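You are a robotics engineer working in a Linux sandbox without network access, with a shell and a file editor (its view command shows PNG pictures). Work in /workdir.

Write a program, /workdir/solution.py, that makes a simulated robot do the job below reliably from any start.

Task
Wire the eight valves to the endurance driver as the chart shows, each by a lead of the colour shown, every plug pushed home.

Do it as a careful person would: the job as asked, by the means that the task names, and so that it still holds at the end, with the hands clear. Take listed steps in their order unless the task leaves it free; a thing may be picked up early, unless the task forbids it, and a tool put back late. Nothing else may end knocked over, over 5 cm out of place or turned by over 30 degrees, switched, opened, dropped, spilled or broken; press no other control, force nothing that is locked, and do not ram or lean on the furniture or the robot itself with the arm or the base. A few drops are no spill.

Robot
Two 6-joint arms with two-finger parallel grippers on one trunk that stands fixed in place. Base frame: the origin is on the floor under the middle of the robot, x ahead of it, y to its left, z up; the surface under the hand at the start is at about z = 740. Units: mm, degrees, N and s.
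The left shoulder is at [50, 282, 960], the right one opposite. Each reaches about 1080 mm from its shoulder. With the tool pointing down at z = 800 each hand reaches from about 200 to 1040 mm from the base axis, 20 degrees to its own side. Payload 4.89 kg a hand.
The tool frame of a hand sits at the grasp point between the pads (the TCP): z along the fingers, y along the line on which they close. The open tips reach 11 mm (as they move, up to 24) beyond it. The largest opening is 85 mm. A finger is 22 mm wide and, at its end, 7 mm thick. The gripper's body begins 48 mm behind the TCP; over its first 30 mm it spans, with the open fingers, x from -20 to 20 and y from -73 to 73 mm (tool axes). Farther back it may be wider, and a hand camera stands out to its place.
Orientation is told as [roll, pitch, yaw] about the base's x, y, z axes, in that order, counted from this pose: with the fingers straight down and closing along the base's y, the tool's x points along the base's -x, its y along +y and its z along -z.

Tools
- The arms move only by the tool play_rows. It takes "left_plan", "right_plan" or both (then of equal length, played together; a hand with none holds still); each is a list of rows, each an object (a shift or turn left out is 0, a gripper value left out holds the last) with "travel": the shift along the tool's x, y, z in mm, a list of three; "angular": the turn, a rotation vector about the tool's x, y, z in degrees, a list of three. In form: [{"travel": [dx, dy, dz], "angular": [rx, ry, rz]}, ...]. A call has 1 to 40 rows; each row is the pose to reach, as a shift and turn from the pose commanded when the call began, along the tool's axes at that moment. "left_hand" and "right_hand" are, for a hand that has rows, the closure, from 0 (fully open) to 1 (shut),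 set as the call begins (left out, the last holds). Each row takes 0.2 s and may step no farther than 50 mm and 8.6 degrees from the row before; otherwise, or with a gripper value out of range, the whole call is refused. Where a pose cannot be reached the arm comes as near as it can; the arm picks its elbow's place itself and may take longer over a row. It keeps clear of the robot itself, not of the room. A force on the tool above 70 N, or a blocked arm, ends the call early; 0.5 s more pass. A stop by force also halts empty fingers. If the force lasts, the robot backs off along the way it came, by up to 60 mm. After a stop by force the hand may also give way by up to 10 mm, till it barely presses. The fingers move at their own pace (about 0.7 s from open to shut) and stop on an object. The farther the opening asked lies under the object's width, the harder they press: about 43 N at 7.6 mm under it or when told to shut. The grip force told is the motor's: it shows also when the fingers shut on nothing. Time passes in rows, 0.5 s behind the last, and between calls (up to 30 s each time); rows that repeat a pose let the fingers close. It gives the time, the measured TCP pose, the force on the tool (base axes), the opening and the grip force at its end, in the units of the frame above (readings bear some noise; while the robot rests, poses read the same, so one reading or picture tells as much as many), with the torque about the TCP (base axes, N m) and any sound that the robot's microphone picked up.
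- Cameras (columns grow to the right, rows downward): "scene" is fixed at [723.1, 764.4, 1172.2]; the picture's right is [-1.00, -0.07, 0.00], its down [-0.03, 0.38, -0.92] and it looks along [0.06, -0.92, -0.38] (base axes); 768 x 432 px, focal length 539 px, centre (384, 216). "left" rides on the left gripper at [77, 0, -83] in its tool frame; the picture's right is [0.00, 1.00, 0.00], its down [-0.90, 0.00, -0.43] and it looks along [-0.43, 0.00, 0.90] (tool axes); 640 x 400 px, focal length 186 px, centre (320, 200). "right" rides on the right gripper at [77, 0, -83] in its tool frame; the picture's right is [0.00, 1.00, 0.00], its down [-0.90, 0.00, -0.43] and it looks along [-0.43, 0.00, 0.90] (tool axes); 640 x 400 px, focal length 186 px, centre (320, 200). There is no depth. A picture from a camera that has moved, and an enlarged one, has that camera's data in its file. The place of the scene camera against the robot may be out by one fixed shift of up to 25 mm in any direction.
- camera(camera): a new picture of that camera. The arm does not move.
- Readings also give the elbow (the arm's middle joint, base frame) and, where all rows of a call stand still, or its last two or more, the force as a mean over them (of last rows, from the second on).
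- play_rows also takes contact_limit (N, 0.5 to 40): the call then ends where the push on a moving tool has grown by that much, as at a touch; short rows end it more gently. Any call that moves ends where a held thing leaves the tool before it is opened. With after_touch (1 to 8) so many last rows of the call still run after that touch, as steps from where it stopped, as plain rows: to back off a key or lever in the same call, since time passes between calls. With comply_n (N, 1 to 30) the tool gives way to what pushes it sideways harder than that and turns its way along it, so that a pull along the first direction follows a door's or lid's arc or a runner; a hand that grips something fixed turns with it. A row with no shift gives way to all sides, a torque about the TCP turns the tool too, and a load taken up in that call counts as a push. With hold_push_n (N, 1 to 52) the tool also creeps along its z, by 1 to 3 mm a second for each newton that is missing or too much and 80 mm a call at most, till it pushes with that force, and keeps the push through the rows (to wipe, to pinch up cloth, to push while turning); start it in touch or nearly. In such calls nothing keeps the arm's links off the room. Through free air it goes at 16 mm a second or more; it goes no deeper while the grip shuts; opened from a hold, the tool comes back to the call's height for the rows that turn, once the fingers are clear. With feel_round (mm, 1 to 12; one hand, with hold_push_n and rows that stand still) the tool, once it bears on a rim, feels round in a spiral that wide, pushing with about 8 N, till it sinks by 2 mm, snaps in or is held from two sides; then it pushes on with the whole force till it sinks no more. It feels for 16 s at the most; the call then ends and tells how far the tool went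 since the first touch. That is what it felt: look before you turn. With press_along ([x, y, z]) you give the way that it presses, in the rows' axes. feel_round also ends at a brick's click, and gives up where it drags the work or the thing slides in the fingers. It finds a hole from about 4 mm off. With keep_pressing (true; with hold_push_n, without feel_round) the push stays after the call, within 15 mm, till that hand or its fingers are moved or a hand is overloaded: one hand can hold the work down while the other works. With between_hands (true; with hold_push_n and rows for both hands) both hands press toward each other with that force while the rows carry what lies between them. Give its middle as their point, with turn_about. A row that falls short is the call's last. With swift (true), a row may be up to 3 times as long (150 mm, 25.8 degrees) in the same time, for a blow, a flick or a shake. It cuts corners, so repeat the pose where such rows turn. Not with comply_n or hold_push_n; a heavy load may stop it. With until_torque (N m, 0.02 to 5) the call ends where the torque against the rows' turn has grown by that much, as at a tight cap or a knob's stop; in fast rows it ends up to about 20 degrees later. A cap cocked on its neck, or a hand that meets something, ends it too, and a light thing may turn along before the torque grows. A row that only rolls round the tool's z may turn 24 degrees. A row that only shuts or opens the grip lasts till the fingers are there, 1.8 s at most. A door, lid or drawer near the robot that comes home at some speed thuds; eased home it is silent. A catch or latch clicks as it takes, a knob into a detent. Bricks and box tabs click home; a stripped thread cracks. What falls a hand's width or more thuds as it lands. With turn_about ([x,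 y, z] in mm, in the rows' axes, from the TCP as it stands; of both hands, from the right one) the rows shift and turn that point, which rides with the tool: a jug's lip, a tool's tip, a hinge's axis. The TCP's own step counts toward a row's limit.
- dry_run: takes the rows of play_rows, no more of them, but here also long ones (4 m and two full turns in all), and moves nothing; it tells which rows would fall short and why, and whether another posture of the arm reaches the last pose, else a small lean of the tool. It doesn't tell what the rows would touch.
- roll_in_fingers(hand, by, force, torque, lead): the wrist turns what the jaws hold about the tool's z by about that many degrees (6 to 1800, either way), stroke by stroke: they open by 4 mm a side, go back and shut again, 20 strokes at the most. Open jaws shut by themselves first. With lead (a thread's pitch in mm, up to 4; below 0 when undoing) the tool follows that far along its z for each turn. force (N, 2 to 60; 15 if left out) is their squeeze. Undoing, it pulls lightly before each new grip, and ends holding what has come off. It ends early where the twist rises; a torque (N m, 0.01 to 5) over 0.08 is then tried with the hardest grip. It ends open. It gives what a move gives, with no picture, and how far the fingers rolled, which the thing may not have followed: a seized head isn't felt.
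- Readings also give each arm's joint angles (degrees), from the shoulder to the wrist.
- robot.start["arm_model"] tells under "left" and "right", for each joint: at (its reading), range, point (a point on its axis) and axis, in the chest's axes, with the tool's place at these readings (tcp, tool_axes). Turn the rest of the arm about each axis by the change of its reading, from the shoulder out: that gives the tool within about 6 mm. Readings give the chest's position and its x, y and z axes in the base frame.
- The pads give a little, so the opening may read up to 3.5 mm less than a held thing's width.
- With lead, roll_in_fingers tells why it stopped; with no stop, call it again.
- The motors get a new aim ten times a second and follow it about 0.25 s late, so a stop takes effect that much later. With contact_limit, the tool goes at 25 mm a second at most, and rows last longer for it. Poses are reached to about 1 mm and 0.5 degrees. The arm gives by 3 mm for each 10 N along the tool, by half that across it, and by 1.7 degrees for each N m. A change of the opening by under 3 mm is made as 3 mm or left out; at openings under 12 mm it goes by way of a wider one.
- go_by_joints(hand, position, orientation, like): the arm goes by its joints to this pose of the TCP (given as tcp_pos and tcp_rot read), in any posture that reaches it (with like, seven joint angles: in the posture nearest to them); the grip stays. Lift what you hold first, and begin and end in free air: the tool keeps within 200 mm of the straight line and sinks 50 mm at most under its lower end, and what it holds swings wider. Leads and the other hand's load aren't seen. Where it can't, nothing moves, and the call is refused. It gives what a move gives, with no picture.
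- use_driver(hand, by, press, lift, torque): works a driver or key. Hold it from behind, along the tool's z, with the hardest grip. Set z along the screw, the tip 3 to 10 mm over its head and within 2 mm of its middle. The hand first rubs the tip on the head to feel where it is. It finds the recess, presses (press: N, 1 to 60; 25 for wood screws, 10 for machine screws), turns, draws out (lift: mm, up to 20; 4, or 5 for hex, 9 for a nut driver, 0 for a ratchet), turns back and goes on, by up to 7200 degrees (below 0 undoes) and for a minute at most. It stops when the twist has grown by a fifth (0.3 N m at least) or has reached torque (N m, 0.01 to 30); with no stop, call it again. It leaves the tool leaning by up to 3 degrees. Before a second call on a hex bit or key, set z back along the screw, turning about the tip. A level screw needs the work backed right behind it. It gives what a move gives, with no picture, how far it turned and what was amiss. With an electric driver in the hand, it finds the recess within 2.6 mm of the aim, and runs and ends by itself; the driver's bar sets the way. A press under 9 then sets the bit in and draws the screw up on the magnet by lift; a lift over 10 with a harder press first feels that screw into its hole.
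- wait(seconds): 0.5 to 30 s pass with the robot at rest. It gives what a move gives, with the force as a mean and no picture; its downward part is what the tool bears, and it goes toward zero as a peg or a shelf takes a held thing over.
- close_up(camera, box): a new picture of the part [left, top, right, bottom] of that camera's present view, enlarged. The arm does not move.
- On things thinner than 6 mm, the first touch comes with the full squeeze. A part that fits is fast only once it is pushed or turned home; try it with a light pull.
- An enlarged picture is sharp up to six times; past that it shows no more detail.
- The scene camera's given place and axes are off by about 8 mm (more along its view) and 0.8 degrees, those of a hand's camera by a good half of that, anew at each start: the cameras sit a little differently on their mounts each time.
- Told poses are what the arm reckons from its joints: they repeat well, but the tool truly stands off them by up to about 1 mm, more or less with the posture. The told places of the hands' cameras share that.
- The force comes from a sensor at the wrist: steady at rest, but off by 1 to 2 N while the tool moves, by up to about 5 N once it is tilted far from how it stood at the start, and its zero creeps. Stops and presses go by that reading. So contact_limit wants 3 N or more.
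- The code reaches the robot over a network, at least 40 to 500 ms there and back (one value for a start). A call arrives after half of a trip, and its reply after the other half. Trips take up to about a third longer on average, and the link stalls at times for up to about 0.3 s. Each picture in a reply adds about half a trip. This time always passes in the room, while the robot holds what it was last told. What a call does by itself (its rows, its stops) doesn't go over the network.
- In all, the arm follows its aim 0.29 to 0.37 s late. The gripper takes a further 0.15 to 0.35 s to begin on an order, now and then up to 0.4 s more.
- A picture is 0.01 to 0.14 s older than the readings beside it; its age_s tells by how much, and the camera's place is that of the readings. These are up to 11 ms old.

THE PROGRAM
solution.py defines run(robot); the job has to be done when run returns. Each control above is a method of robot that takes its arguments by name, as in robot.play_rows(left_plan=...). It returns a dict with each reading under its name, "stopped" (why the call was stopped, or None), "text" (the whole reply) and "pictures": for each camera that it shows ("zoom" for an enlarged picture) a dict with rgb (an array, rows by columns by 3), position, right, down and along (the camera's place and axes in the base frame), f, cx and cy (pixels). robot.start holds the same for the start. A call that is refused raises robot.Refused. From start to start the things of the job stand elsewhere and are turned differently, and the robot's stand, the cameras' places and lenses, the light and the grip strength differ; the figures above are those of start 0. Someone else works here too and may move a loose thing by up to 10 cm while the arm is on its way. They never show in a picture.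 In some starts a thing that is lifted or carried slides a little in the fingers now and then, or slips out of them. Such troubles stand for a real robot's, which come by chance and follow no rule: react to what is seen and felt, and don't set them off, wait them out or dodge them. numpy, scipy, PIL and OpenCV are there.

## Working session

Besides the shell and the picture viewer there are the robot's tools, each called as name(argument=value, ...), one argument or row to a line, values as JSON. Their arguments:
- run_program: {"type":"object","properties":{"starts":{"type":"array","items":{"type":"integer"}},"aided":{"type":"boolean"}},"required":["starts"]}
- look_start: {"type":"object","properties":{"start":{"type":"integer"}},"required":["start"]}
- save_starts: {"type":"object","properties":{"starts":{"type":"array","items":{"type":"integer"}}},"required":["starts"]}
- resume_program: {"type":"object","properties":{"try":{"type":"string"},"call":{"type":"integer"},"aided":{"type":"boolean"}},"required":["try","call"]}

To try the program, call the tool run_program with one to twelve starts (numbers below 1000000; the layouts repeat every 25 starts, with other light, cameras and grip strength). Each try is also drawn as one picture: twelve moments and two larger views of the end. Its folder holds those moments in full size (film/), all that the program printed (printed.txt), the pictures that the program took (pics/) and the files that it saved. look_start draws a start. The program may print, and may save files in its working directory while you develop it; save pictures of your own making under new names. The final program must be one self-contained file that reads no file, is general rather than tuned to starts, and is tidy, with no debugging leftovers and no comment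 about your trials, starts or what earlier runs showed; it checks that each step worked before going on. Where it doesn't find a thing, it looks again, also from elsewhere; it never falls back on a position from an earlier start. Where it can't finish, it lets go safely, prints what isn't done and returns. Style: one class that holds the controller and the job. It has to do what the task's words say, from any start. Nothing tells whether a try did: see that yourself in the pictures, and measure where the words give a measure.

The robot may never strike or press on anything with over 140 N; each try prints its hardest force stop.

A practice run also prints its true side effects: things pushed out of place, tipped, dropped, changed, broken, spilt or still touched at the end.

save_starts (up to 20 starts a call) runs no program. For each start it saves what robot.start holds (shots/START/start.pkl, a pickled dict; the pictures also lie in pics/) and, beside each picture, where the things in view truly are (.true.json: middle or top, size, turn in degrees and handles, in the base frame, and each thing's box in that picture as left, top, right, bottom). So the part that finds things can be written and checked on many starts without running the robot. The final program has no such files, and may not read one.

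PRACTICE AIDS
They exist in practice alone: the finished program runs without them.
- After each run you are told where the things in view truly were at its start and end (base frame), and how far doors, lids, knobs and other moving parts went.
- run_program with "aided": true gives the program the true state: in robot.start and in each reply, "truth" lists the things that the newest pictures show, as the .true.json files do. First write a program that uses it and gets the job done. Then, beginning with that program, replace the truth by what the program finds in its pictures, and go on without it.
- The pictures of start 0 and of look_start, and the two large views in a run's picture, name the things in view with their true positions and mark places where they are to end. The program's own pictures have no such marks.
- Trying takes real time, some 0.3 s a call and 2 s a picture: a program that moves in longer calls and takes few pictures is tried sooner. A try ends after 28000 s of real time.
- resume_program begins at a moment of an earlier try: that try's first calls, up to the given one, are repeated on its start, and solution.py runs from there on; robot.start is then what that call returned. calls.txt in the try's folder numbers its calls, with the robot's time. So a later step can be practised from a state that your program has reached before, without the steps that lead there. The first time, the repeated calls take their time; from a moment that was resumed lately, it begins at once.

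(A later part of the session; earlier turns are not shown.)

run_program(
  starts=[218,2016,2002,2007,2023,2001,2004,2009,2012,2014,2019,2020],
  aided=true,
)

```text
start 218: the program ran to its end; ended at 1723 s after 970 calls; force stops 0; side effects: none; picture: runs/028_start218/film.png
truly, at the start (base frame, mm): yellow test lead middle [997.0, 303.0, 743.0]; yellow plug middle [896.0, 344.0, 747.0], turned -99.0 degrees; yellow plug middle [889.0, 296.0, 747.0], turned -99.0 degrees; blue test lead middle [916.0, 230.0, 744.0]; blue plug middle [818.0, 280.0, 747.0], turned -103.0 degrees; blue plug middle [811.0, 233.0, 747.0], turned -105.0 degrees; blue test lead middle [937.0, 52.0, 743.0]; blue plug middle [831.0, 68.0, 747.0], turned -86.0 degrees; blue plug middle [835.0, 20.0, 747.0], turned -86.0 degrees; yellow test lead middle [952.0, 168.0, 745.0]; yellow plug middle [846.0, 177.0, 747.0], turned -80.0 degrees; yellow plug middle [849.0, 130.0, 747.0], turned -85.0 degrees; blue test lead middle [957.0, -123.0, 743.0]; blue plug middle [851.0, -106.0, 747.0], turned -86.0 degrees; blue plug middle [854.0, -154.0, 747.0], turned -86.0 degrees; yellow test lead middle [958.0, -24.0, 743.0]
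truly, at the end (base frame, mm): yellow test lead middle [1056.0, 545.0, 747.0]; yellow plug middle [1160.0, 486.0, 750.0], turned -121.0 degrees; yellow plug middle [1064.0, 438.0, 747.0], turned -150.0 degrees; blue test lead middle [760.0, -189.0, 844.0]; blue plug middle [710.0, -102.0, 807.0], turned 176.0 degrees; blue plug middle [710.0, -268.0, 821.0], turned -3.0 degrees; blue test lead middle [739.0, 211.0, 845.0]; blue plug middle [710.0, 334.0, 821.0], turned 145.0 degrees; blue plug middle [710.0, 90.0, 807.0], turned 14.0 degrees; yellow test lead middle [738.0, 137.0, 833.0]; yellow plug middle [710.0, 27.0, 807.0], turned -118.0 degrees; yellow plug middle [710.0, 242.0, 821.0], turned -50.0 degrees; blue test lead middle [672.0, -97.0, 871.0]; blue plug middle [710.0, -221.0, 822.0], turned 32.0 degrees; blue plug middle [710.0, -6.0, 807.0], turned 135.0 degrees; yellow test lead middle [748.0, 209.0, 825.0]
Setback: the lead slipped out of the fingers
Setback: the lead slipped out of the fingers
Setback: the lead slipped out of the fingers
Setback: the lead slipped out of the fingers
Setback: the lead slipped out of the fingers
Setback: the hanging plug is not in sight
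Setback: the hanging plug is not in sight
Setback: the hanging plug is not in sight
Setback: the lead slipped out of the fingers
Setback: the lead slipped out of the fingers
Setback: no free lead is within reach
Setback: no free lead is within reach
Setback: no free lead is within reach
Setback: no free lead is within reach
Setback: no free lead is within reach
Setback: no free lead is within reach
Setback: no free lead is within reach
Setback: no free lead is within reach
Setback: no free lead is within reach
Setback: no free lead is within reach
Setback: no free lead is within reach
Setback: no free lead is within reach
Setback: no free lead is within reach
Setback: no free lead is within reach
Setback: no free lead is within reach
Setback: no free lead is within reach
Setback: no free lead is within reach
Setback: no free lead is within reach
Setback: no free lead is within reach
Setback: no free lead is within reach
Not done: channel 7 to valve H with a yellow lead.

start 2016: the program ran to its end; ended at 1895 s after 982 calls; force stops 0; side effects: none; picture: runs/028_start2016/film.png
truly, at the start (base frame, mm): yellow test lead middle [984.0, 421.0, 743.0]; yellow plug middle [881.0, 456.0, 747.0], turned -96.0 degrees; yellow plug middle [876.0, 408.0, 747.0], turned -96.0 degrees; blue test lead middle [996.0, 279.0, 744.0]; blue plug middle [903.0, 291.0, 747.0], turned -105.0 degrees; blue plug middle [891.0, 245.0, 747.0], turned -105.0 degrees; blue test lead middle [897.0, 132.0, 743.0]; blue plug middle [797.0, 172.0, 747.0], turned -98.0 degrees; blue plug middle [790.0, 124.0, 747.0], turned -98.0 degrees; yellow test lead middle [926.0, 254.0, 743.0]; yellow plug middle [823.0, 290.0, 747.0], turned -93.0 degrees; yellow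 plug middle [820.0, 242.0, 747.0], turned -93.0 degrees; blue test lead middle [937.0, -57.0, 743.0]; blue plug middle [854.0, -7.0, 747.0], turned -124.0 degrees; blue plug middle [827.0, -47.0, 747.0], turned -124.0 degrees; yellow test lead middle [925.0, 52.0, 743.0]
truly, at the end (base frame, mm): yellow test lead middle [747.0, 236.0, 836.0]; yellow plug middle [710.0, 342.0, 821.0], turned 153.0 degrees; yellow plug middle [710.0, 127.0, 807.0], turned 12.0 degrees; blue test lead middle [750.0, -85.0, 827.0]; blue plug middle [710.0, -2.0, 807.0], turned 144.0 degrees; blue plug middle [710.0, -168.0, 821.0], turned 48.0 degrees; blue test lead middle [746.0, 228.0, 815.0]; blue plug middle [710.0, 296.0, 821.0], turned 174.0 degrees; blue plug middle [710.0, 157.0, 808.0], turned 21.0 degrees; yellow test lead middle [755.0, -13.0, 827.0]; yellow plug middle [710.0, 63.0, 807.0], turned -165.0 degrees; yellow plug middle [710.0, -76.0, 821.0], turned -35.0 degrees; blue test lead middle [751.0, -10.0, 847.0]; blue plug middle [710.0, 94.0, 807.0], turned -141.0 degrees; blue plug middle [710.0, -122.0, 821.0], turned 4.0 degrees; yellow test lead middle [757.0, 302.0, 837.0]
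Setback: the lead slipped out of the fingers
Setback: the lead slipped out of the fingers
Setback: the lead slipped out of the fingers
Setback: the lead slipped out of the fingers
Setback: the lead slipped out of the fingers
Setback: the lead slipped out of the fingers
Setback: the lead slipped out of the fingers
Setback: the lead slipped out of the fingers
Setback: the plug sits badly in the fingers
Setback: the plug sits badly in the fingers
Setback: the plug sits badly in the fingers
Setback: the lead slipped out of the fingers
All eight valves are wired.

start 2002: the program ran to its end; ended at 1788 s after 913 calls; force stops 0; side effects: none; picture: runs/028_start2002/film.png
truly, at the start (base frame, mm): yellow test lead middle [970.0, 273.0, 743.0]; yellow plug middle [862.0, 260.0, 747.0], turned -70.0 degrees; yellow plug middle [879.0, 215.0, 747.0], turned -70.0 degrees; blue test lead middle [959.0, 193.0, 743.0]; blue plug middle [859.0, 154.0, 747.0], turned -56.0 degrees; blue plug middle [886.0, 114.0, 747.0], turned -56.0 degrees; blue test lead middle [898.0, -66.0, 743.0]; blue plug middle [799.0, -24.0, 747.0], turned -100.0 degrees; blue plug middle [791.0, -71.0, 747.0], turned -100.0 degrees; yellow test lead middle [960.0, 98.0, 743.0]; yellow plug middle [861.0, 55.0, 747.0], turned -54.0 degrees; yellow plug middle [889.0, 16.0, 747.0], turned -54.0 degrees; blue test lead middle [992.0, -224.0, 745.0]; blue plug middle [895.0, -197.0, 747.0], turned -91.0 degrees; blue plug middle [894.0, -245.0, 747.0], turned -90.0 degrees; yellow test lead middle [972.0, -152.0, 743.0]
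truly, at the end (base frame, mm): yellow test lead middle [745.0, -209.0, 812.0]; yellow plug middle [710.0, -137.0, 807.0], turned 142.0 degrees; yellow plug middle [710.0, -276.0, 821.0], turned 11.0 degrees; blue test lead middle [741.0, -216.0, 828.0]; blue plug middle [710.0, -106.0, 807.0], turned 152.0 degrees; blue plug middle [710.0, -322.0, 821.0], turned 29.0 degrees; blue test lead middle [734.0, 115.0, 845.0]; blue plug middle [710.0, -10.0, 807.0], turned -76.0 degrees; blue plug middle [710.0, 234.0, 821.0], turned -141.0 degrees; yellow test lead middle [736.0, -294.0, 841.0]; yellow plug middle [710.0, -170.0, 807.0], turned 122.0 degrees; yellow plug middle [710.0, -414.0, 821.0], turned 9.0 degrees; blue test lead middle [747.0, -284.0, 819.0]; blue plug middle [710.0, -202.0, 807.0], turned 118.0 degrees; blue plug middle [710.0, -368.0, 821.0], turned 47.0 degrees; yellow test lead middle [741.0, 40.0, 830.0]
Setback: the lead slipped out of the fingers
Setback: the lead slipped out of the fingers
Setback: the lead slipped out of the fingers
Setback: the lead slipped out of the fingers
Setback: the plug does not go home
Setback: the lead slipped out of the fingers
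Setback: the lead slipped out of the fingers
Setback: the lead slipped out of the fingers
Setback: the lead slipped out of the fingers
All eight valves are wired.

start 2007: the program ran to its end; ended at 1715 s after 878 calls; force stops 0; side effects: none; picture: runs/028_start2007/film.png
truly, at the start (base frame, mm): yellow test lead middle [995.0, 356.0, 744.0]; yellow plug middle [900.0, 410.0, 747.0], turned -111.0 degrees; yellow plug middle [891.0, 371.0, 747.0], turned -110.0 degrees; blue test lead middle [965.0, 336.0, 745.0]; blue plug middle [866.0, 336.0, 748.0], turned 82.0 degrees; blue plug middle [865.0, 298.0, 747.0], turned 114.0 degrees; blue test lead middle [942.0, 107.0, 743.0]; blue plug middle [836.0, 129.0, 747.0], turned -89.0 degrees; blue plug middle [837.0, 81.0, 747.0], turned -89.0 degrees; yellow test lead middle [911.0, 176.0, 743.0]; yellow plug middle [815.0, 225.0, 747.0], turned -104.0 degrees; yellow plug middle [803.0, 178.0, 747.0], turned -104.0 degrees; blue test lead middle [947.0, -88.0, 759.0]; blue plug middle [840.0, -77.0, 747.0], turned 62.0 degrees; blue plug middle [851.0, -115.0, 747.0], turned 139.0 degrees; yellow test lead middle [946.0, -34.0, 743.0]
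truly, at the end (base frame, mm): yellow test lead middle [741.0, -59.0, 811.0]; yellow plug middle [710.0, 13.0, 807.0], turned 125.0 degrees; yellow plug middle [710.0, -126.0, 821.0], turned 1.0 degrees; blue test lead middle [731.0, 266.0, 876.0]; blue plug middle [710.0, 140.0, 807.0], turned 133.0 degrees; blue plug middle [710.0, 384.0, 821.0], turned 50.0 degrees; blue test lead middle [746.0, -141.0, 823.0]; blue plug middle [710.0, -52.0, 807.0], turned 158.0 degrees; blue plug middle [710.0, -218.0, 821.0], turned 3.0 degrees; yellow test lead middle [731.0, -129.0, 853.0]; yellow plug middle [710.0, -264.0, 821.0], turned -45.0 degrees; yellow plug middle [710.0, -20.0, 807.0], turned 145.0 degrees; blue test lead middle [736.0, -66.0, 828.0]; blue plug middle [710.0, 43.0, 807.0], turned 74.0 degrees; blue plug middle [710.0, -172.0, 821.0], turned 87.0 degrees; yellow test lead middle [736.0, 250.0, 824.0]
Setback: the lead slipped out of the fingers
Setback: the lead slipped out of the fingers
Setback: the lead slipped out of the fingers
Setback: the lead slipped out of the fingers
Setback: the lead slipped out of the fingers
Setback: the lead slipped out of the fingers
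Setback: the lead slipped out of the fingers
Setback: the lead slipped out of the fingers
All eight valves are wired.

start 2023: the program ran to its end; ended at 1819 s after 967 calls; force stops 0; side effects: none; picture: runs/028_start2023/film.png
truly, at the start (base frame, mm): yellow test lead middle [1000.0, 354.0, 743.0]; yellow plug middle [892.0, 366.0, 747.0], turned -84.0 degrees; yellow plug middle [898.0, 318.0, 747.0], turned -84.0 degrees; blue test lead middle [960.0, 216.0, 743.0]; blue plug middle [862.0, 261.0, 747.0], turned -101.0 degrees; blue plug middle [852.0, 214.0, 747.0], turned -102.0 degrees; blue test lead middle [898.0, 53.0, 743.0]; blue plug middle [792.0, 72.0, 747.0], turned -87.0 degrees; blue plug middle [794.0, 24.0, 747.0], turned -87.0 degrees; yellow test lead middle [955.0, 144.0, 760.0]; yellow plug middle [905.0, 162.0, 747.0], turned -105.0 degrees; yellow plug middle [893.0, 115.0, 747.0], turned -105.0 degrees; blue test lead middle [996.0, -151.0, 743.0]; blue plug middle [912.0, -83.0, 747.0], turned -116.0 degrees; blue plug middle [891.0, -126.0, 747.0], turned -116.0 degrees; yellow test lead middle [895.0, -45.0, 743.0]
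truly, at the end (base frame, mm): yellow test lead middle [747.0, 142.0, 833.0]; yellow plug middle [710.0, 242.0, 821.0], turned -79.0 degrees; yellow plug middle [710.0, 26.0, 807.0], turned 35.0 degrees; blue test lead middle [743.0, 131.0, 815.0]; blue plug middle [710.0, 196.0, 821.0], turned 165.0 degrees; blue plug middle [709.0, 59.0, 808.0], turned 23.0 degrees; blue test lead middle [744.0, -117.0, 838.0]; blue plug middle [710.0, -6.0, 807.0], turned 125.0 degrees; blue plug middle [710.0, -222.0, 821.0], turned -1.0 degrees; yellow test lead middle [734.0, -80.0, 829.0]; yellow plug middle [710.0, -37.0, 807.0], turned 121.0 degrees; yellow plug middle [710.0, -176.0, 821.0], turned -10.0 degrees; blue test lead middle [739.0, 214.0, 841.0]; blue plug middle [710.0, 334.0, 821.0], turned 171.0 degrees; blue plug middle [710.0, 90.0, 807.0], turned 63.0 degrees; yellow test lead middle [752.0, 212.0, 828.0]
Setback: the lead slipped out of the fingers
Setback: the lead slipped out of the fingers
Setback: the lead slipped out of the fingers
Setback: the lead slipped out of the fingers
Setback: the plug sits badly in the fingers
Setback: the lead slipped out of the fingers
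Setback: the lead slipped out of the fingers
Setback: the hanging plug is not in sight
Setback: the hanging plug is not in sight
Setback: the hanging plug is not in sight
Setback: the hanging plug is not in sight
Setback: a finger landed on something
Setback: a finger landed on something
Setback: the lead slipped out of the fingers
All eight valves are wired.

start 2001: the program ran to its end; ended at 2078 s after 917 calls; force stops 0; side effects: none; picture: runs/028_start2001/film.png
truly, at the start (base frame, mm): yellow test lead middle [958.0, 370.0, 743.0]; yellow plug middle [850.0, 365.0, 747.0], turned -75.0 degrees; yellow plug middle [863.0, 319.0, 747.0], turned -75.0 degrees; blue test lead middle [1005.0, 235.0, 743.0]; blue plug middle [903.0, 256.0, 747.0], turned -89.0 degrees; blue plug middle [904.0, 208.0, 747.0], turned -89.0 degrees; blue test lead middle [947.0, 17.0, 743.0]; blue plug middle [856.0, 75.0, 747.0], turned -110.0 degrees; blue plug middle [840.0, 30.0, 747.0], turned -110.0 degrees; yellow test lead middle [955.0, 133.0, 743.0]; yellow plug middle [852.0, 164.0, 747.0], turned -94.0 degrees; yellow plug middle [848.0, 116.0, 747.0], turned -94.0 degrees; blue test lead middle [967.0, -131.0, 743.0]; blue plug middle [864.0, -100.0, 747.0], turned -94.0 degrees; blue plug middle [861.0, -147.0, 747.0], turned -94.0 degrees; yellow test lead middle [892.0, -79.0, 744.0]
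truly, at the end (base frame, mm): yellow test lead middle [744.0, -110.0, 811.0]; yellow plug middle [710.0, -38.0, 807.0], turned 127.0 degrees; yellow plug middle [710.0, -176.0, 821.0], turned 3.0 degrees; blue test lead middle [749.0, 121.0, 817.0]; blue plug middle [710.0, 196.0, 821.0], turned 137.0 degrees; blue plug middle [710.0, 57.0, 807.0], turned 53.0 degrees; blue test lead middle [754.0, -191.0, 829.0]; blue plug middle [710.0, -102.0, 807.0], turned 156.0 degrees; blue plug middle [710.0, -268.0, 821.0], turned -22.0 degrees; yellow test lead middle [750.0, 206.0, 829.0]; yellow plug middle [710.0, 288.0, 821.0], turned 160.0 degrees; yellow plug middle [710.0, 122.0, 807.0], turned 22.0 degrees; blue test lead middle [748.0, -114.0, 836.0]; blue plug middle [710.0, -6.0, 807.0], turned 162.0 degrees; blue plug middle [711.0, -222.0, 821.0], turned 6.0 degrees; yellow test lead middle [733.0, -192.0, 830.0]
Setback: the lead slipped out of the fingers
Setback: the lead slipped out of the fingers
Setback: the lead slipped out of the fingers
Setback: the lead slipped out of the fingers
Setback: the lead slipped out of the fingers
Setback: a finger landed on something
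Setback: the lead slipped out of the fingers
Setback: the lead slipped out of the fingers
Setback: the lead slipped out of the fingers
Setback: the plug does not go home
All eight valves are wired.

start 2004: the program ran to its end; ended at 1946 s after 921 calls; force stops 0; side effects: none; picture: runs/028_start2004/film.png
truly, at the start (base frame, mm): yellow test lead middle [965.0, 302.0, 743.0]; yellow plug middle [867.0, 348.0, 747.0], turned -102.0 degrees; yellow plug middle [857.0, 301.0, 747.0], turned -102.0 degrees; blue test lead middle [1003.0, 184.0, 743.0]; blue plug middle [921.0, 254.0, 747.0], turned -118.0 degrees; blue plug middle [899.0, 211.0, 747.0], turned -118.0 degrees; blue test lead middle [973.0, 77.0, 743.0]; blue plug middle [865.0, 76.0, 747.0], turned -77.0 degrees; blue plug middle [876.0, 29.0, 747.0], turned -77.0 degrees; yellow test lead middle [917.0, 198.0, 744.0]; yellow plug middle [812.0, 205.0, 747.0], turned -79.0 degrees; yellow plug middle [821.0, 158.0, 747.0], turned -80.0 degrees; blue test lead middle [966.0, -160.0, 745.0]; blue plug middle [874.0, -104.0, 747.0], turned -107.0 degrees; blue plug middle [858.0, -150.0, 747.0], turned -105.0 degrees; yellow test lead middle [900.0, -109.0, 743.0]
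truly, at the end (base frame, mm): yellow test lead middle [744.0, -107.0, 814.0]; yellow plug middle [710.0, -37.0, 807.0], turned 124.0 degrees; yellow plug middle [710.0, -176.0, 821.0], turned 6.0 degrees; blue test lead middle [747.0, -118.0, 839.0]; blue plug middle [710.0, -6.0, 807.0], turned 171.0 degrees; blue plug middle [710.0, -222.0, 821.0], turned 6.0 degrees; blue test lead middle [745.0, 214.0, 842.0]; blue plug middle [710.0, 334.0, 821.0], turned -174.0 degrees; blue plug middle [710.0, 90.0, 807.0], turned 21.0 degrees; yellow test lead middle [751.0, -191.0, 849.0]; yellow plug middle [710.0, -70.0, 807.0], turned -142.0 degrees; yellow plug middle [710.0, -314.0, 821.0], turned -16.0 degrees; blue test lead middle [752.0, -183.0, 827.0]; blue plug middle [710.0, -102.0, 807.0], turned -167.0 degrees; blue plug middle [710.0, -268.0, 821.0], turned 11.0 degrees; yellow test lead middle [746.0, 135.0, 831.0]
Setback: the lead slipped out of the fingers
Setback: the lead slipped out of the fingers
Setback: the lead slipped out of the fingers
Setback: the lead slipped out of the fingers
Setback: the lead slipped out of the fingers
Setback: the lead slipped out of the fingers
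Setback: the plug sits badly in the fingers
Setback: the lead slipped out of the fingers
Setback: the lead slipped out of the fingers
All eight valves are wired.

start 2009: the program ran to its end; ended at 1643 s after 846 calls; force stops 0; side effects: none; picture: runs/028_start2009/film.png
truly, at the start (base frame, mm): yellow test lead middle [931.0, 370.0, 743.0]; yellow plug middle [824.0, 384.0, 747.0], turned -85.0 degrees; yellow plug middle [828.0, 337.0, 747.0], turned -85.0 degrees; blue test lead middle [975.0, 216.0, 743.0]; blue plug middle [875.0, 255.0, 747.0], turned -98.0 degrees; blue plug middle [868.0, 207.0, 747.0], turned -98.0 degrees; blue test lead middle [921.0, 31.0, 743.0]; blue plug middle [823.0, 76.0, 747.0], turned -102.0 degrees; blue plug middle [814.0, 29.0, 747.0], turned -102.0 degrees; yellow test lead middle [978.0, 141.0, 743.0]; yellow plug middle [873.0, 160.0, 747.0], turned -90.0 degrees; yellow plug middle [873.0, 112.0, 747.0], turned -90.0 degrees; blue test lead middle [927.0, -115.0, 743.0]; blue plug middle [820.0, -98.0, 747.0], turned -86.0 degrees; blue plug middle [823.0, -146.0, 747.0], turned -86.0 degrees; yellow test lead middle [932.0, -46.0, 743.0]
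truly, at the end (base frame, mm): yellow test lead middle [744.0, -107.0, 813.0]; yellow plug middle [710.0, -38.0, 807.0], turned 121.0 degrees; yellow plug middle [710.0, -176.0, 821.0], turned 4.0 degrees; blue test lead middle [736.0, 215.0, 843.0]; blue plug middle [710.0, 90.0, 807.0], turned -28.0 degrees; blue plug middle [710.0, 334.0, 821.0], turned -41.0 degrees; blue test lead middle [756.0, -192.0, 831.0]; blue plug middle [710.0, -102.0, 807.0], turned 157.0 degrees; blue plug middle [710.0, -268.0, 821.0], turned -12.0 degrees; yellow test lead middle [748.0, 207.0, 826.0]; yellow plug middle [710.0, 288.0, 821.0], turned 153.0 degrees; yellow plug middle [710.0, 123.0, 807.0], turned 28.0 degrees; blue test lead middle [755.0, -122.0, 851.0]; blue plug middle [710.0, -6.0, 807.0], turned -76.0 degrees; blue plug middle [710.0, -222.0, 821.0], turned -37.0 degrees; yellow test lead middle [742.0, -189.0, 832.0]
Setback: the lead slipped out of the fingers
Setback: the lead slipped out of the fingers
Setback: the lead slipped out of the fingers
Setback: the lead slipped out of the fingers
Setback: the lead slipped out of the fingers
Setback: the lead slipped out of the fingers
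Setback: the lead slipped out of the fingers
Setback: the lead slipped out of the fingers
All eight valves are wired.

start 2012: the program ran to its end; ended at 1622 s after 849 calls; force stops 0; side effects: none; picture: runs/028_start2012/film.png
truly, at the start (base frame, mm): yellow test lead middle [929.0, 452.0, 743.0]; yellow plug middle [821.0, 445.0, 747.0], turned -74.0 degrees; yellow plug middle [835.0, 399.0, 747.0], turned -74.0 degrees; blue test lead middle [964.0, 317.0, 743.0]; blue plug middle [856.0, 315.0, 747.0], turned -76.0 degrees; blue plug middle [868.0, 268.0, 747.0], turned -76.0 degrees; blue test lead middle [908.0, 100.0, 743.0]; blue plug middle [805.0, 132.0, 747.0], turned -95.0 degrees; blue plug middle [801.0, 85.0, 747.0], turned -95.0 degrees; yellow test lead middle [958.0, 203.0, 743.0]; yellow plug middle [851.0, 223.0, 747.0], turned -88.0 degrees; yellow plug middle [853.0, 175.0, 747.0], turned -88.0 degrees; blue test lead middle [953.0, -131.0, 743.0]; blue plug middle [872.0, -60.0, 747.0], turned -119.0 degrees; blue plug middle [849.0, -102.0, 747.0], turned -116.0 degrees; yellow test lead middle [973.0, 21.0, 743.0]
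truly, at the end (base frame, mm): yellow test lead middle [748.0, -61.0, 815.0]; yellow plug middle [710.0, 13.0, 808.0], turned 146.0 degrees; yellow plug middle [710.0, -126.0, 821.0], turned 8.0 degrees; blue test lead middle [739.0, 264.0, 837.0]; blue plug middle [710.0, 384.0, 821.0], turned 177.0 degrees; blue plug middle [710.0, 140.0, 807.0], turned 44.0 degrees; blue test lead middle [751.0, -134.0, 825.0]; blue plug middle [710.0, -52.0, 807.0], turned -165.0 degrees; blue plug middle [710.0, -218.0, 821.0], turned 10.0 degrees; yellow test lead middle [750.0, 259.0, 822.0]; yellow plug middle [710.0, 338.0, 821.0], turned 176.0 degrees; yellow plug middle [710.0, 173.0, 807.0], turned 20.0 degrees; blue test lead middle [743.0, -64.0, 834.0]; blue plug middle [710.0, 44.0, 807.0], turned 164.0 degrees; blue plug middle [710.0, -172.0, 821.0], turned 12.0 degrees; yellow test lead middle [736.0, -132.0, 840.0]
Setback: the lead slipped out of the fingers
Setback: the lead slipped out of the fingers
Setback: the lead slipped out of the fingers
Setback: the lead slipped out of the fingers
Setback: the lead slipped out of the fingers
Setback: the lead slipped out of the fingers
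Setback: the lead slipped out of the fingers
Setback: the lead slipped out of the fingers
All eight valves are wired.

start 2014: the program ran to its end; ended at 1899 s after 1023 calls; force stops 0; side effects: none; picture: runs/028_start2014/film.png
truly, at the start (base frame, mm): yellow test lead middle [1002.0, 231.0, 744.0]; yellow plug middle [893.0, 238.0, 747.0], turned -84.0 degrees; yellow plug middle [903.0, 195.0, 747.0], turned -85.0 degrees; blue test lead middle [923.0, 247.0, 743.0]; blue plug middle [817.0, 266.0, 747.0], turned -88.0 degrees; blue plug middle [819.0, 218.0, 747.0], turned -88.0 degrees; blue test lead middle [929.0, 45.0, 743.0]; blue plug middle [825.0, 74.0, 747.0], turned -92.0 degrees; blue plug middle [823.0, 26.0, 747.0], turned -92.0 degrees; yellow test lead middle [937.0, 143.0, 743.0]; yellow plug middle [831.0, 164.0, 747.0], turned -91.0 degrees; yellow plug middle [831.0, 117.0, 747.0], turned -87.0 degrees; blue test lead middle [967.0, -116.0, 743.0]; blue plug middle [862.0, -93.0, 747.0], turned -89.0 degrees; blue plug middle [862.0, -141.0, 747.0], turned -89.0 degrees; yellow test lead middle [931.0, -47.0, 743.0]
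truly, at the end (base frame, mm): yellow test lead middle [724.0, -190.0, 850.0]; yellow plug middle [710.0, -70.0, 807.0], turned 5.0 degrees; yellow plug middle [710.0, -314.0, 821.0], turned -31.0 degrees; blue test lead middle [744.0, -118.0, 834.0]; blue plug middle [710.0, -6.0, 807.0], turned 146.0 degrees; blue plug middle [710.0, -222.0, 821.0], turned 0.0 degrees; blue test lead middle [750.0, -186.0, 824.0]; blue plug middle [710.0, -102.0, 807.0], turned 165.0 degrees; blue plug middle [710.0, -268.0, 821.0], turned 30.0 degrees; yellow test lead middle [751.0, 133.0, 836.0]; yellow plug middle [710.0, 242.0, 821.0], turned -180.0 degrees; yellow plug middle [710.0, 27.0, 807.0], turned -3.0 degrees; blue test lead middle [749.0, 124.0, 825.0]; blue plug middle [710.0, 196.0, 821.0], turned 177.0 degrees; blue plug middle [710.0, 57.0, 807.0], turned 39.0 degrees; yellow test lead middle [757.0, 205.0, 837.0]
Setback: the lead slipped out of the fingers
Setback: the lead slipped out of the fingers
Setback: the lead slipped out of the fingers
Setback: the lead slipped out of the fingers
Setback: the lead slipped out of the fingers
Setback: the lead slipped out of the fingers
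Setback: the lead slipped out of the fingers
Setback: the arm does not reach its goal
Setback: the arm does not reach its goal
Setback: the plug sits badly in the fingers
Setback: the arm does not reach its goal
Setback: the arm does not reach its goal
Setback: the plug sits badly in the fingers
Setback: the lead slipped out of the fingers
All eight valves are wired.

start 2019: the program ran to its end; ended at 1570 s after 844 calls; force stops 0; side effects: none; picture: runs/028_start2019/film.png
truly, at the start (base frame, mm): yellow test lead middle [967.0, 316.0, 743.0]; yellow plug middle [860.0, 306.0, 747.0], turned -72.0 degrees; yellow plug middle [875.0, 261.0, 747.0], turned -72.0 degrees; blue test lead middle [1006.0, 211.0, 743.0]; blue plug middle [900.0, 192.0, 747.0], turned -67.0 degrees; blue plug middle [919.0, 148.0, 747.0], turned -67.0 degrees; blue test lead middle [941.0, 25.0, 744.0]; blue plug middle [833.0, 36.0, 747.0], turned -83.0 degrees; blue plug middle [839.0, -11.0, 747.0], turned -83.0 degrees; yellow test lead middle [944.0, 117.0, 743.0]; yellow plug middle [834.0, 127.0, 747.0], turned -77.0 degrees; yellow plug middle [845.0, 80.0, 747.0], turned -77.0 degrees; blue test lead middle [922.0, -195.0, 743.0]; blue plug middle [823.0, -152.0, 747.0], turned -101.0 degrees; blue plug middle [814.0, -199.0, 747.0], turned -101.0 degrees; yellow test lead middle [896.0, -23.0, 743.0]
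truly, at the end (base frame, mm): yellow test lead middle [741.0, -157.0, 814.0]; yellow plug middle [709.0, -88.0, 807.0], turned 129.0 degrees; yellow plug middle [710.0, -226.0, 821.0], turned 6.0 degrees; blue test lead middle [742.0, -163.0, 835.0]; blue plug middle [710.0, -272.0, 821.0], turned -150.0 degrees; blue plug middle [710.0, -56.0, 807.0], turned 24.0 degrees; blue test lead middle [747.0, -240.0, 825.0]; blue plug middle [710.0, -152.0, 807.0], turned 150.0 degrees; blue plug middle [710.0, -318.0, 821.0], turned 14.0 degrees; yellow test lead middle [747.0, 84.0, 845.0]; yellow plug middle [710.0, 192.0, 821.0], turned 170.0 degrees; yellow plug middle [710.0, -23.0, 807.0], turned -3.0 degrees; blue test lead middle [753.0, 75.0, 828.0]; blue plug middle [710.0, 146.0, 821.0], turned 177.0 degrees; blue plug middle [710.0, 7.0, 808.0], turned 38.0 degrees; yellow test lead middle [738.0, -241.0, 839.0]
Setback: the lead slipped out of the fingers
Setback: the lead slipped out of the fingers
Setback: the lead slipped out of the fingers
Setback: the lead slipped out of the fingers
Setback: the lead slipped out of the fingers
Setback: the lead slipped out of the fingers
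Setback: the lead slipped out of the fingers
Setback: the lead slipped out of the fingers
All eight valves are wired.

start 2020: the program ran to its end; ended at 2095 s after 917 calls; force stops 0; side effects: none; picture: runs/028_start2020/film.png
truly, at the start (base frame, mm): yellow test lead middle [950.0, 372.0, 743.0]; yellow plug middle [841.0, 378.0, 747.0], turned -80.0 degrees; yellow plug middle [850.0, 331.0, 747.0], turned -80.0 degrees; blue test lead middle [970.0, 222.0, 743.0]; blue plug middle [865.0, 247.0, 747.0], turned -90.0 degrees; blue plug middle [865.0, 199.0, 747.0], turned -90.0 degrees; blue test lead middle [945.0, 43.0, 743.0]; blue plug middle [846.0, 83.0, 747.0], turned -99.0 degrees; blue plug middle [838.0, 36.0, 747.0], turned -99.0 degrees; yellow test lead middle [928.0, 145.0, 743.0]; yellow plug middle [823.0, 169.0, 747.0], turned -90.0 degrees; yellow plug middle [823.0, 121.0, 747.0], turned -90.0 degrees; blue test lead middle [929.0, -145.0, 743.0]; blue plug middle [832.0, -109.0, 747.0], turned -105.0 degrees; blue plug middle [820.0, -156.0, 747.0], turned -105.0 degrees; yellow test lead middle [966.0, -35.0, 743.0]
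truly, at the end (base frame, mm): yellow test lead middle [746.0, -112.0, 812.0]; yellow plug middle [710.0, -37.0, 807.0], turned 152.0 degrees; yellow plug middle [710.0, -176.0, 821.0], turned 5.0 degrees; blue test lead middle [734.0, 214.0, 839.0]; blue plug middle [710.0, 334.0, 821.0], turned 109.0 degrees; blue plug middle [710.0, 90.0, 807.0], turned 17.0 degrees; blue test lead middle [752.0, -190.0, 826.0]; blue plug middle [710.0, -102.0, 807.0], turned 156.0 degrees; blue plug middle [710.0, -268.0, 821.0], turned 0.0 degrees; yellow test lead middle [742.0, 206.0, 831.0]; yellow plug middle [710.0, 288.0, 821.0], turned 166.0 degrees; yellow plug middle [710.0, 122.0, 807.0], turned 35.0 degrees; blue test lead middle [748.0, -112.0, 842.0]; blue plug middle [710.0, -7.0, 807.0], turned -153.0 degrees; blue plug middle [710.0, -222.0, 821.0], turned 6.0 degrees; yellow test lead middle [739.0, 134.0, 825.0]
Setback: the lead slipped out of the fingers
Setback: the lead slipped out of the fingers
Setback: the lead slipped out of the fingers
Setback: the lead slipped out of the fingers
Setback: the lead slipped out of the fingers
Setback: the lead slipped out of the fingers
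Setback: the lead slipped out of the fingers
Setback: the plug sits badly in the fingers
Setback: the plug sits badly in the fingers
Setback: the lead slipped out of the fingers
All eight valves are wired.
```

```bash
cd /workdir; ls; ls runs | tail -40; wc -l c_*.py final_v8.py solution.py
```

```text
body.py
c_cam.py
c_chart.py
c_dev.py
c_exp.py
c_exp2.py
c_geom.py
c_head.py
c_job.py
c_pick.py
c_plug.py
c_pre.py
c_rig.py
c_run.py
c_setup.py
cal.py
devlib.py
e1.py
e2.py
e3.py
e4.py
e5.py
e6.py
ends.py
final_v6.py
final_v7.py
final_v8.py
kin.py
lint.py
mk.sh
mkfinal.py
mklight.py
mkmid.py
mont.py
off.py
old3
old4
parts
pics
pk.py
resume.txt
runs
shots
solution.py
start0
sub.py
t1.py
t10.py
t11.py
t12.py
t13.py
t14.py
t15.py
t16.py
t17.py
t18.py
t19.py
t2.py
t20.py
t21.py
t22.py
t23.py
t24.py
t25.py
t26.py
t27.py
t28.py
t29.py
t3.py
t30.py
t31.py
t32.py
t33.py
t34.py
t4.py
t5.py
t6.py
t7.py
t8.py
t9.py
v
021_start511
021_start522
021_start612
021_start713
021_start814
021_start915
022_start2002
022_start2007
022_start2010
022_start2016
022_start2023
022_start218
023_start2016
024_start2016
025_start2007
026_start2023
027_start3000
027_start3002
027_start3004
027_start3005
027_start3007
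027_start3009
027_start3010
027_start3013
027_start3016
027_start3018
027_start3021
027_start3023
028_start2001
028_start2002
028_start2004
028_start2007
028_start2009
028_start2012
028_start2014
028_start2016
028_start2019
028_start2020
028_start2023
028_start218
    83 c_cam.py
    95 c_chart.py
    80 c_dev.py
    19 c_exp.py
    54 c_exp2.py
   137 c_geom.py
    66 c_head.py
   428 c_job.py
   178 c_pick.py
   199 c_plug.py
    16 c_pre.py
   109 c_rig.py
     5 c_run.py
    46 c_setup.py
  1317 final_v8.py
  1466 solution.py
  4298 total
```

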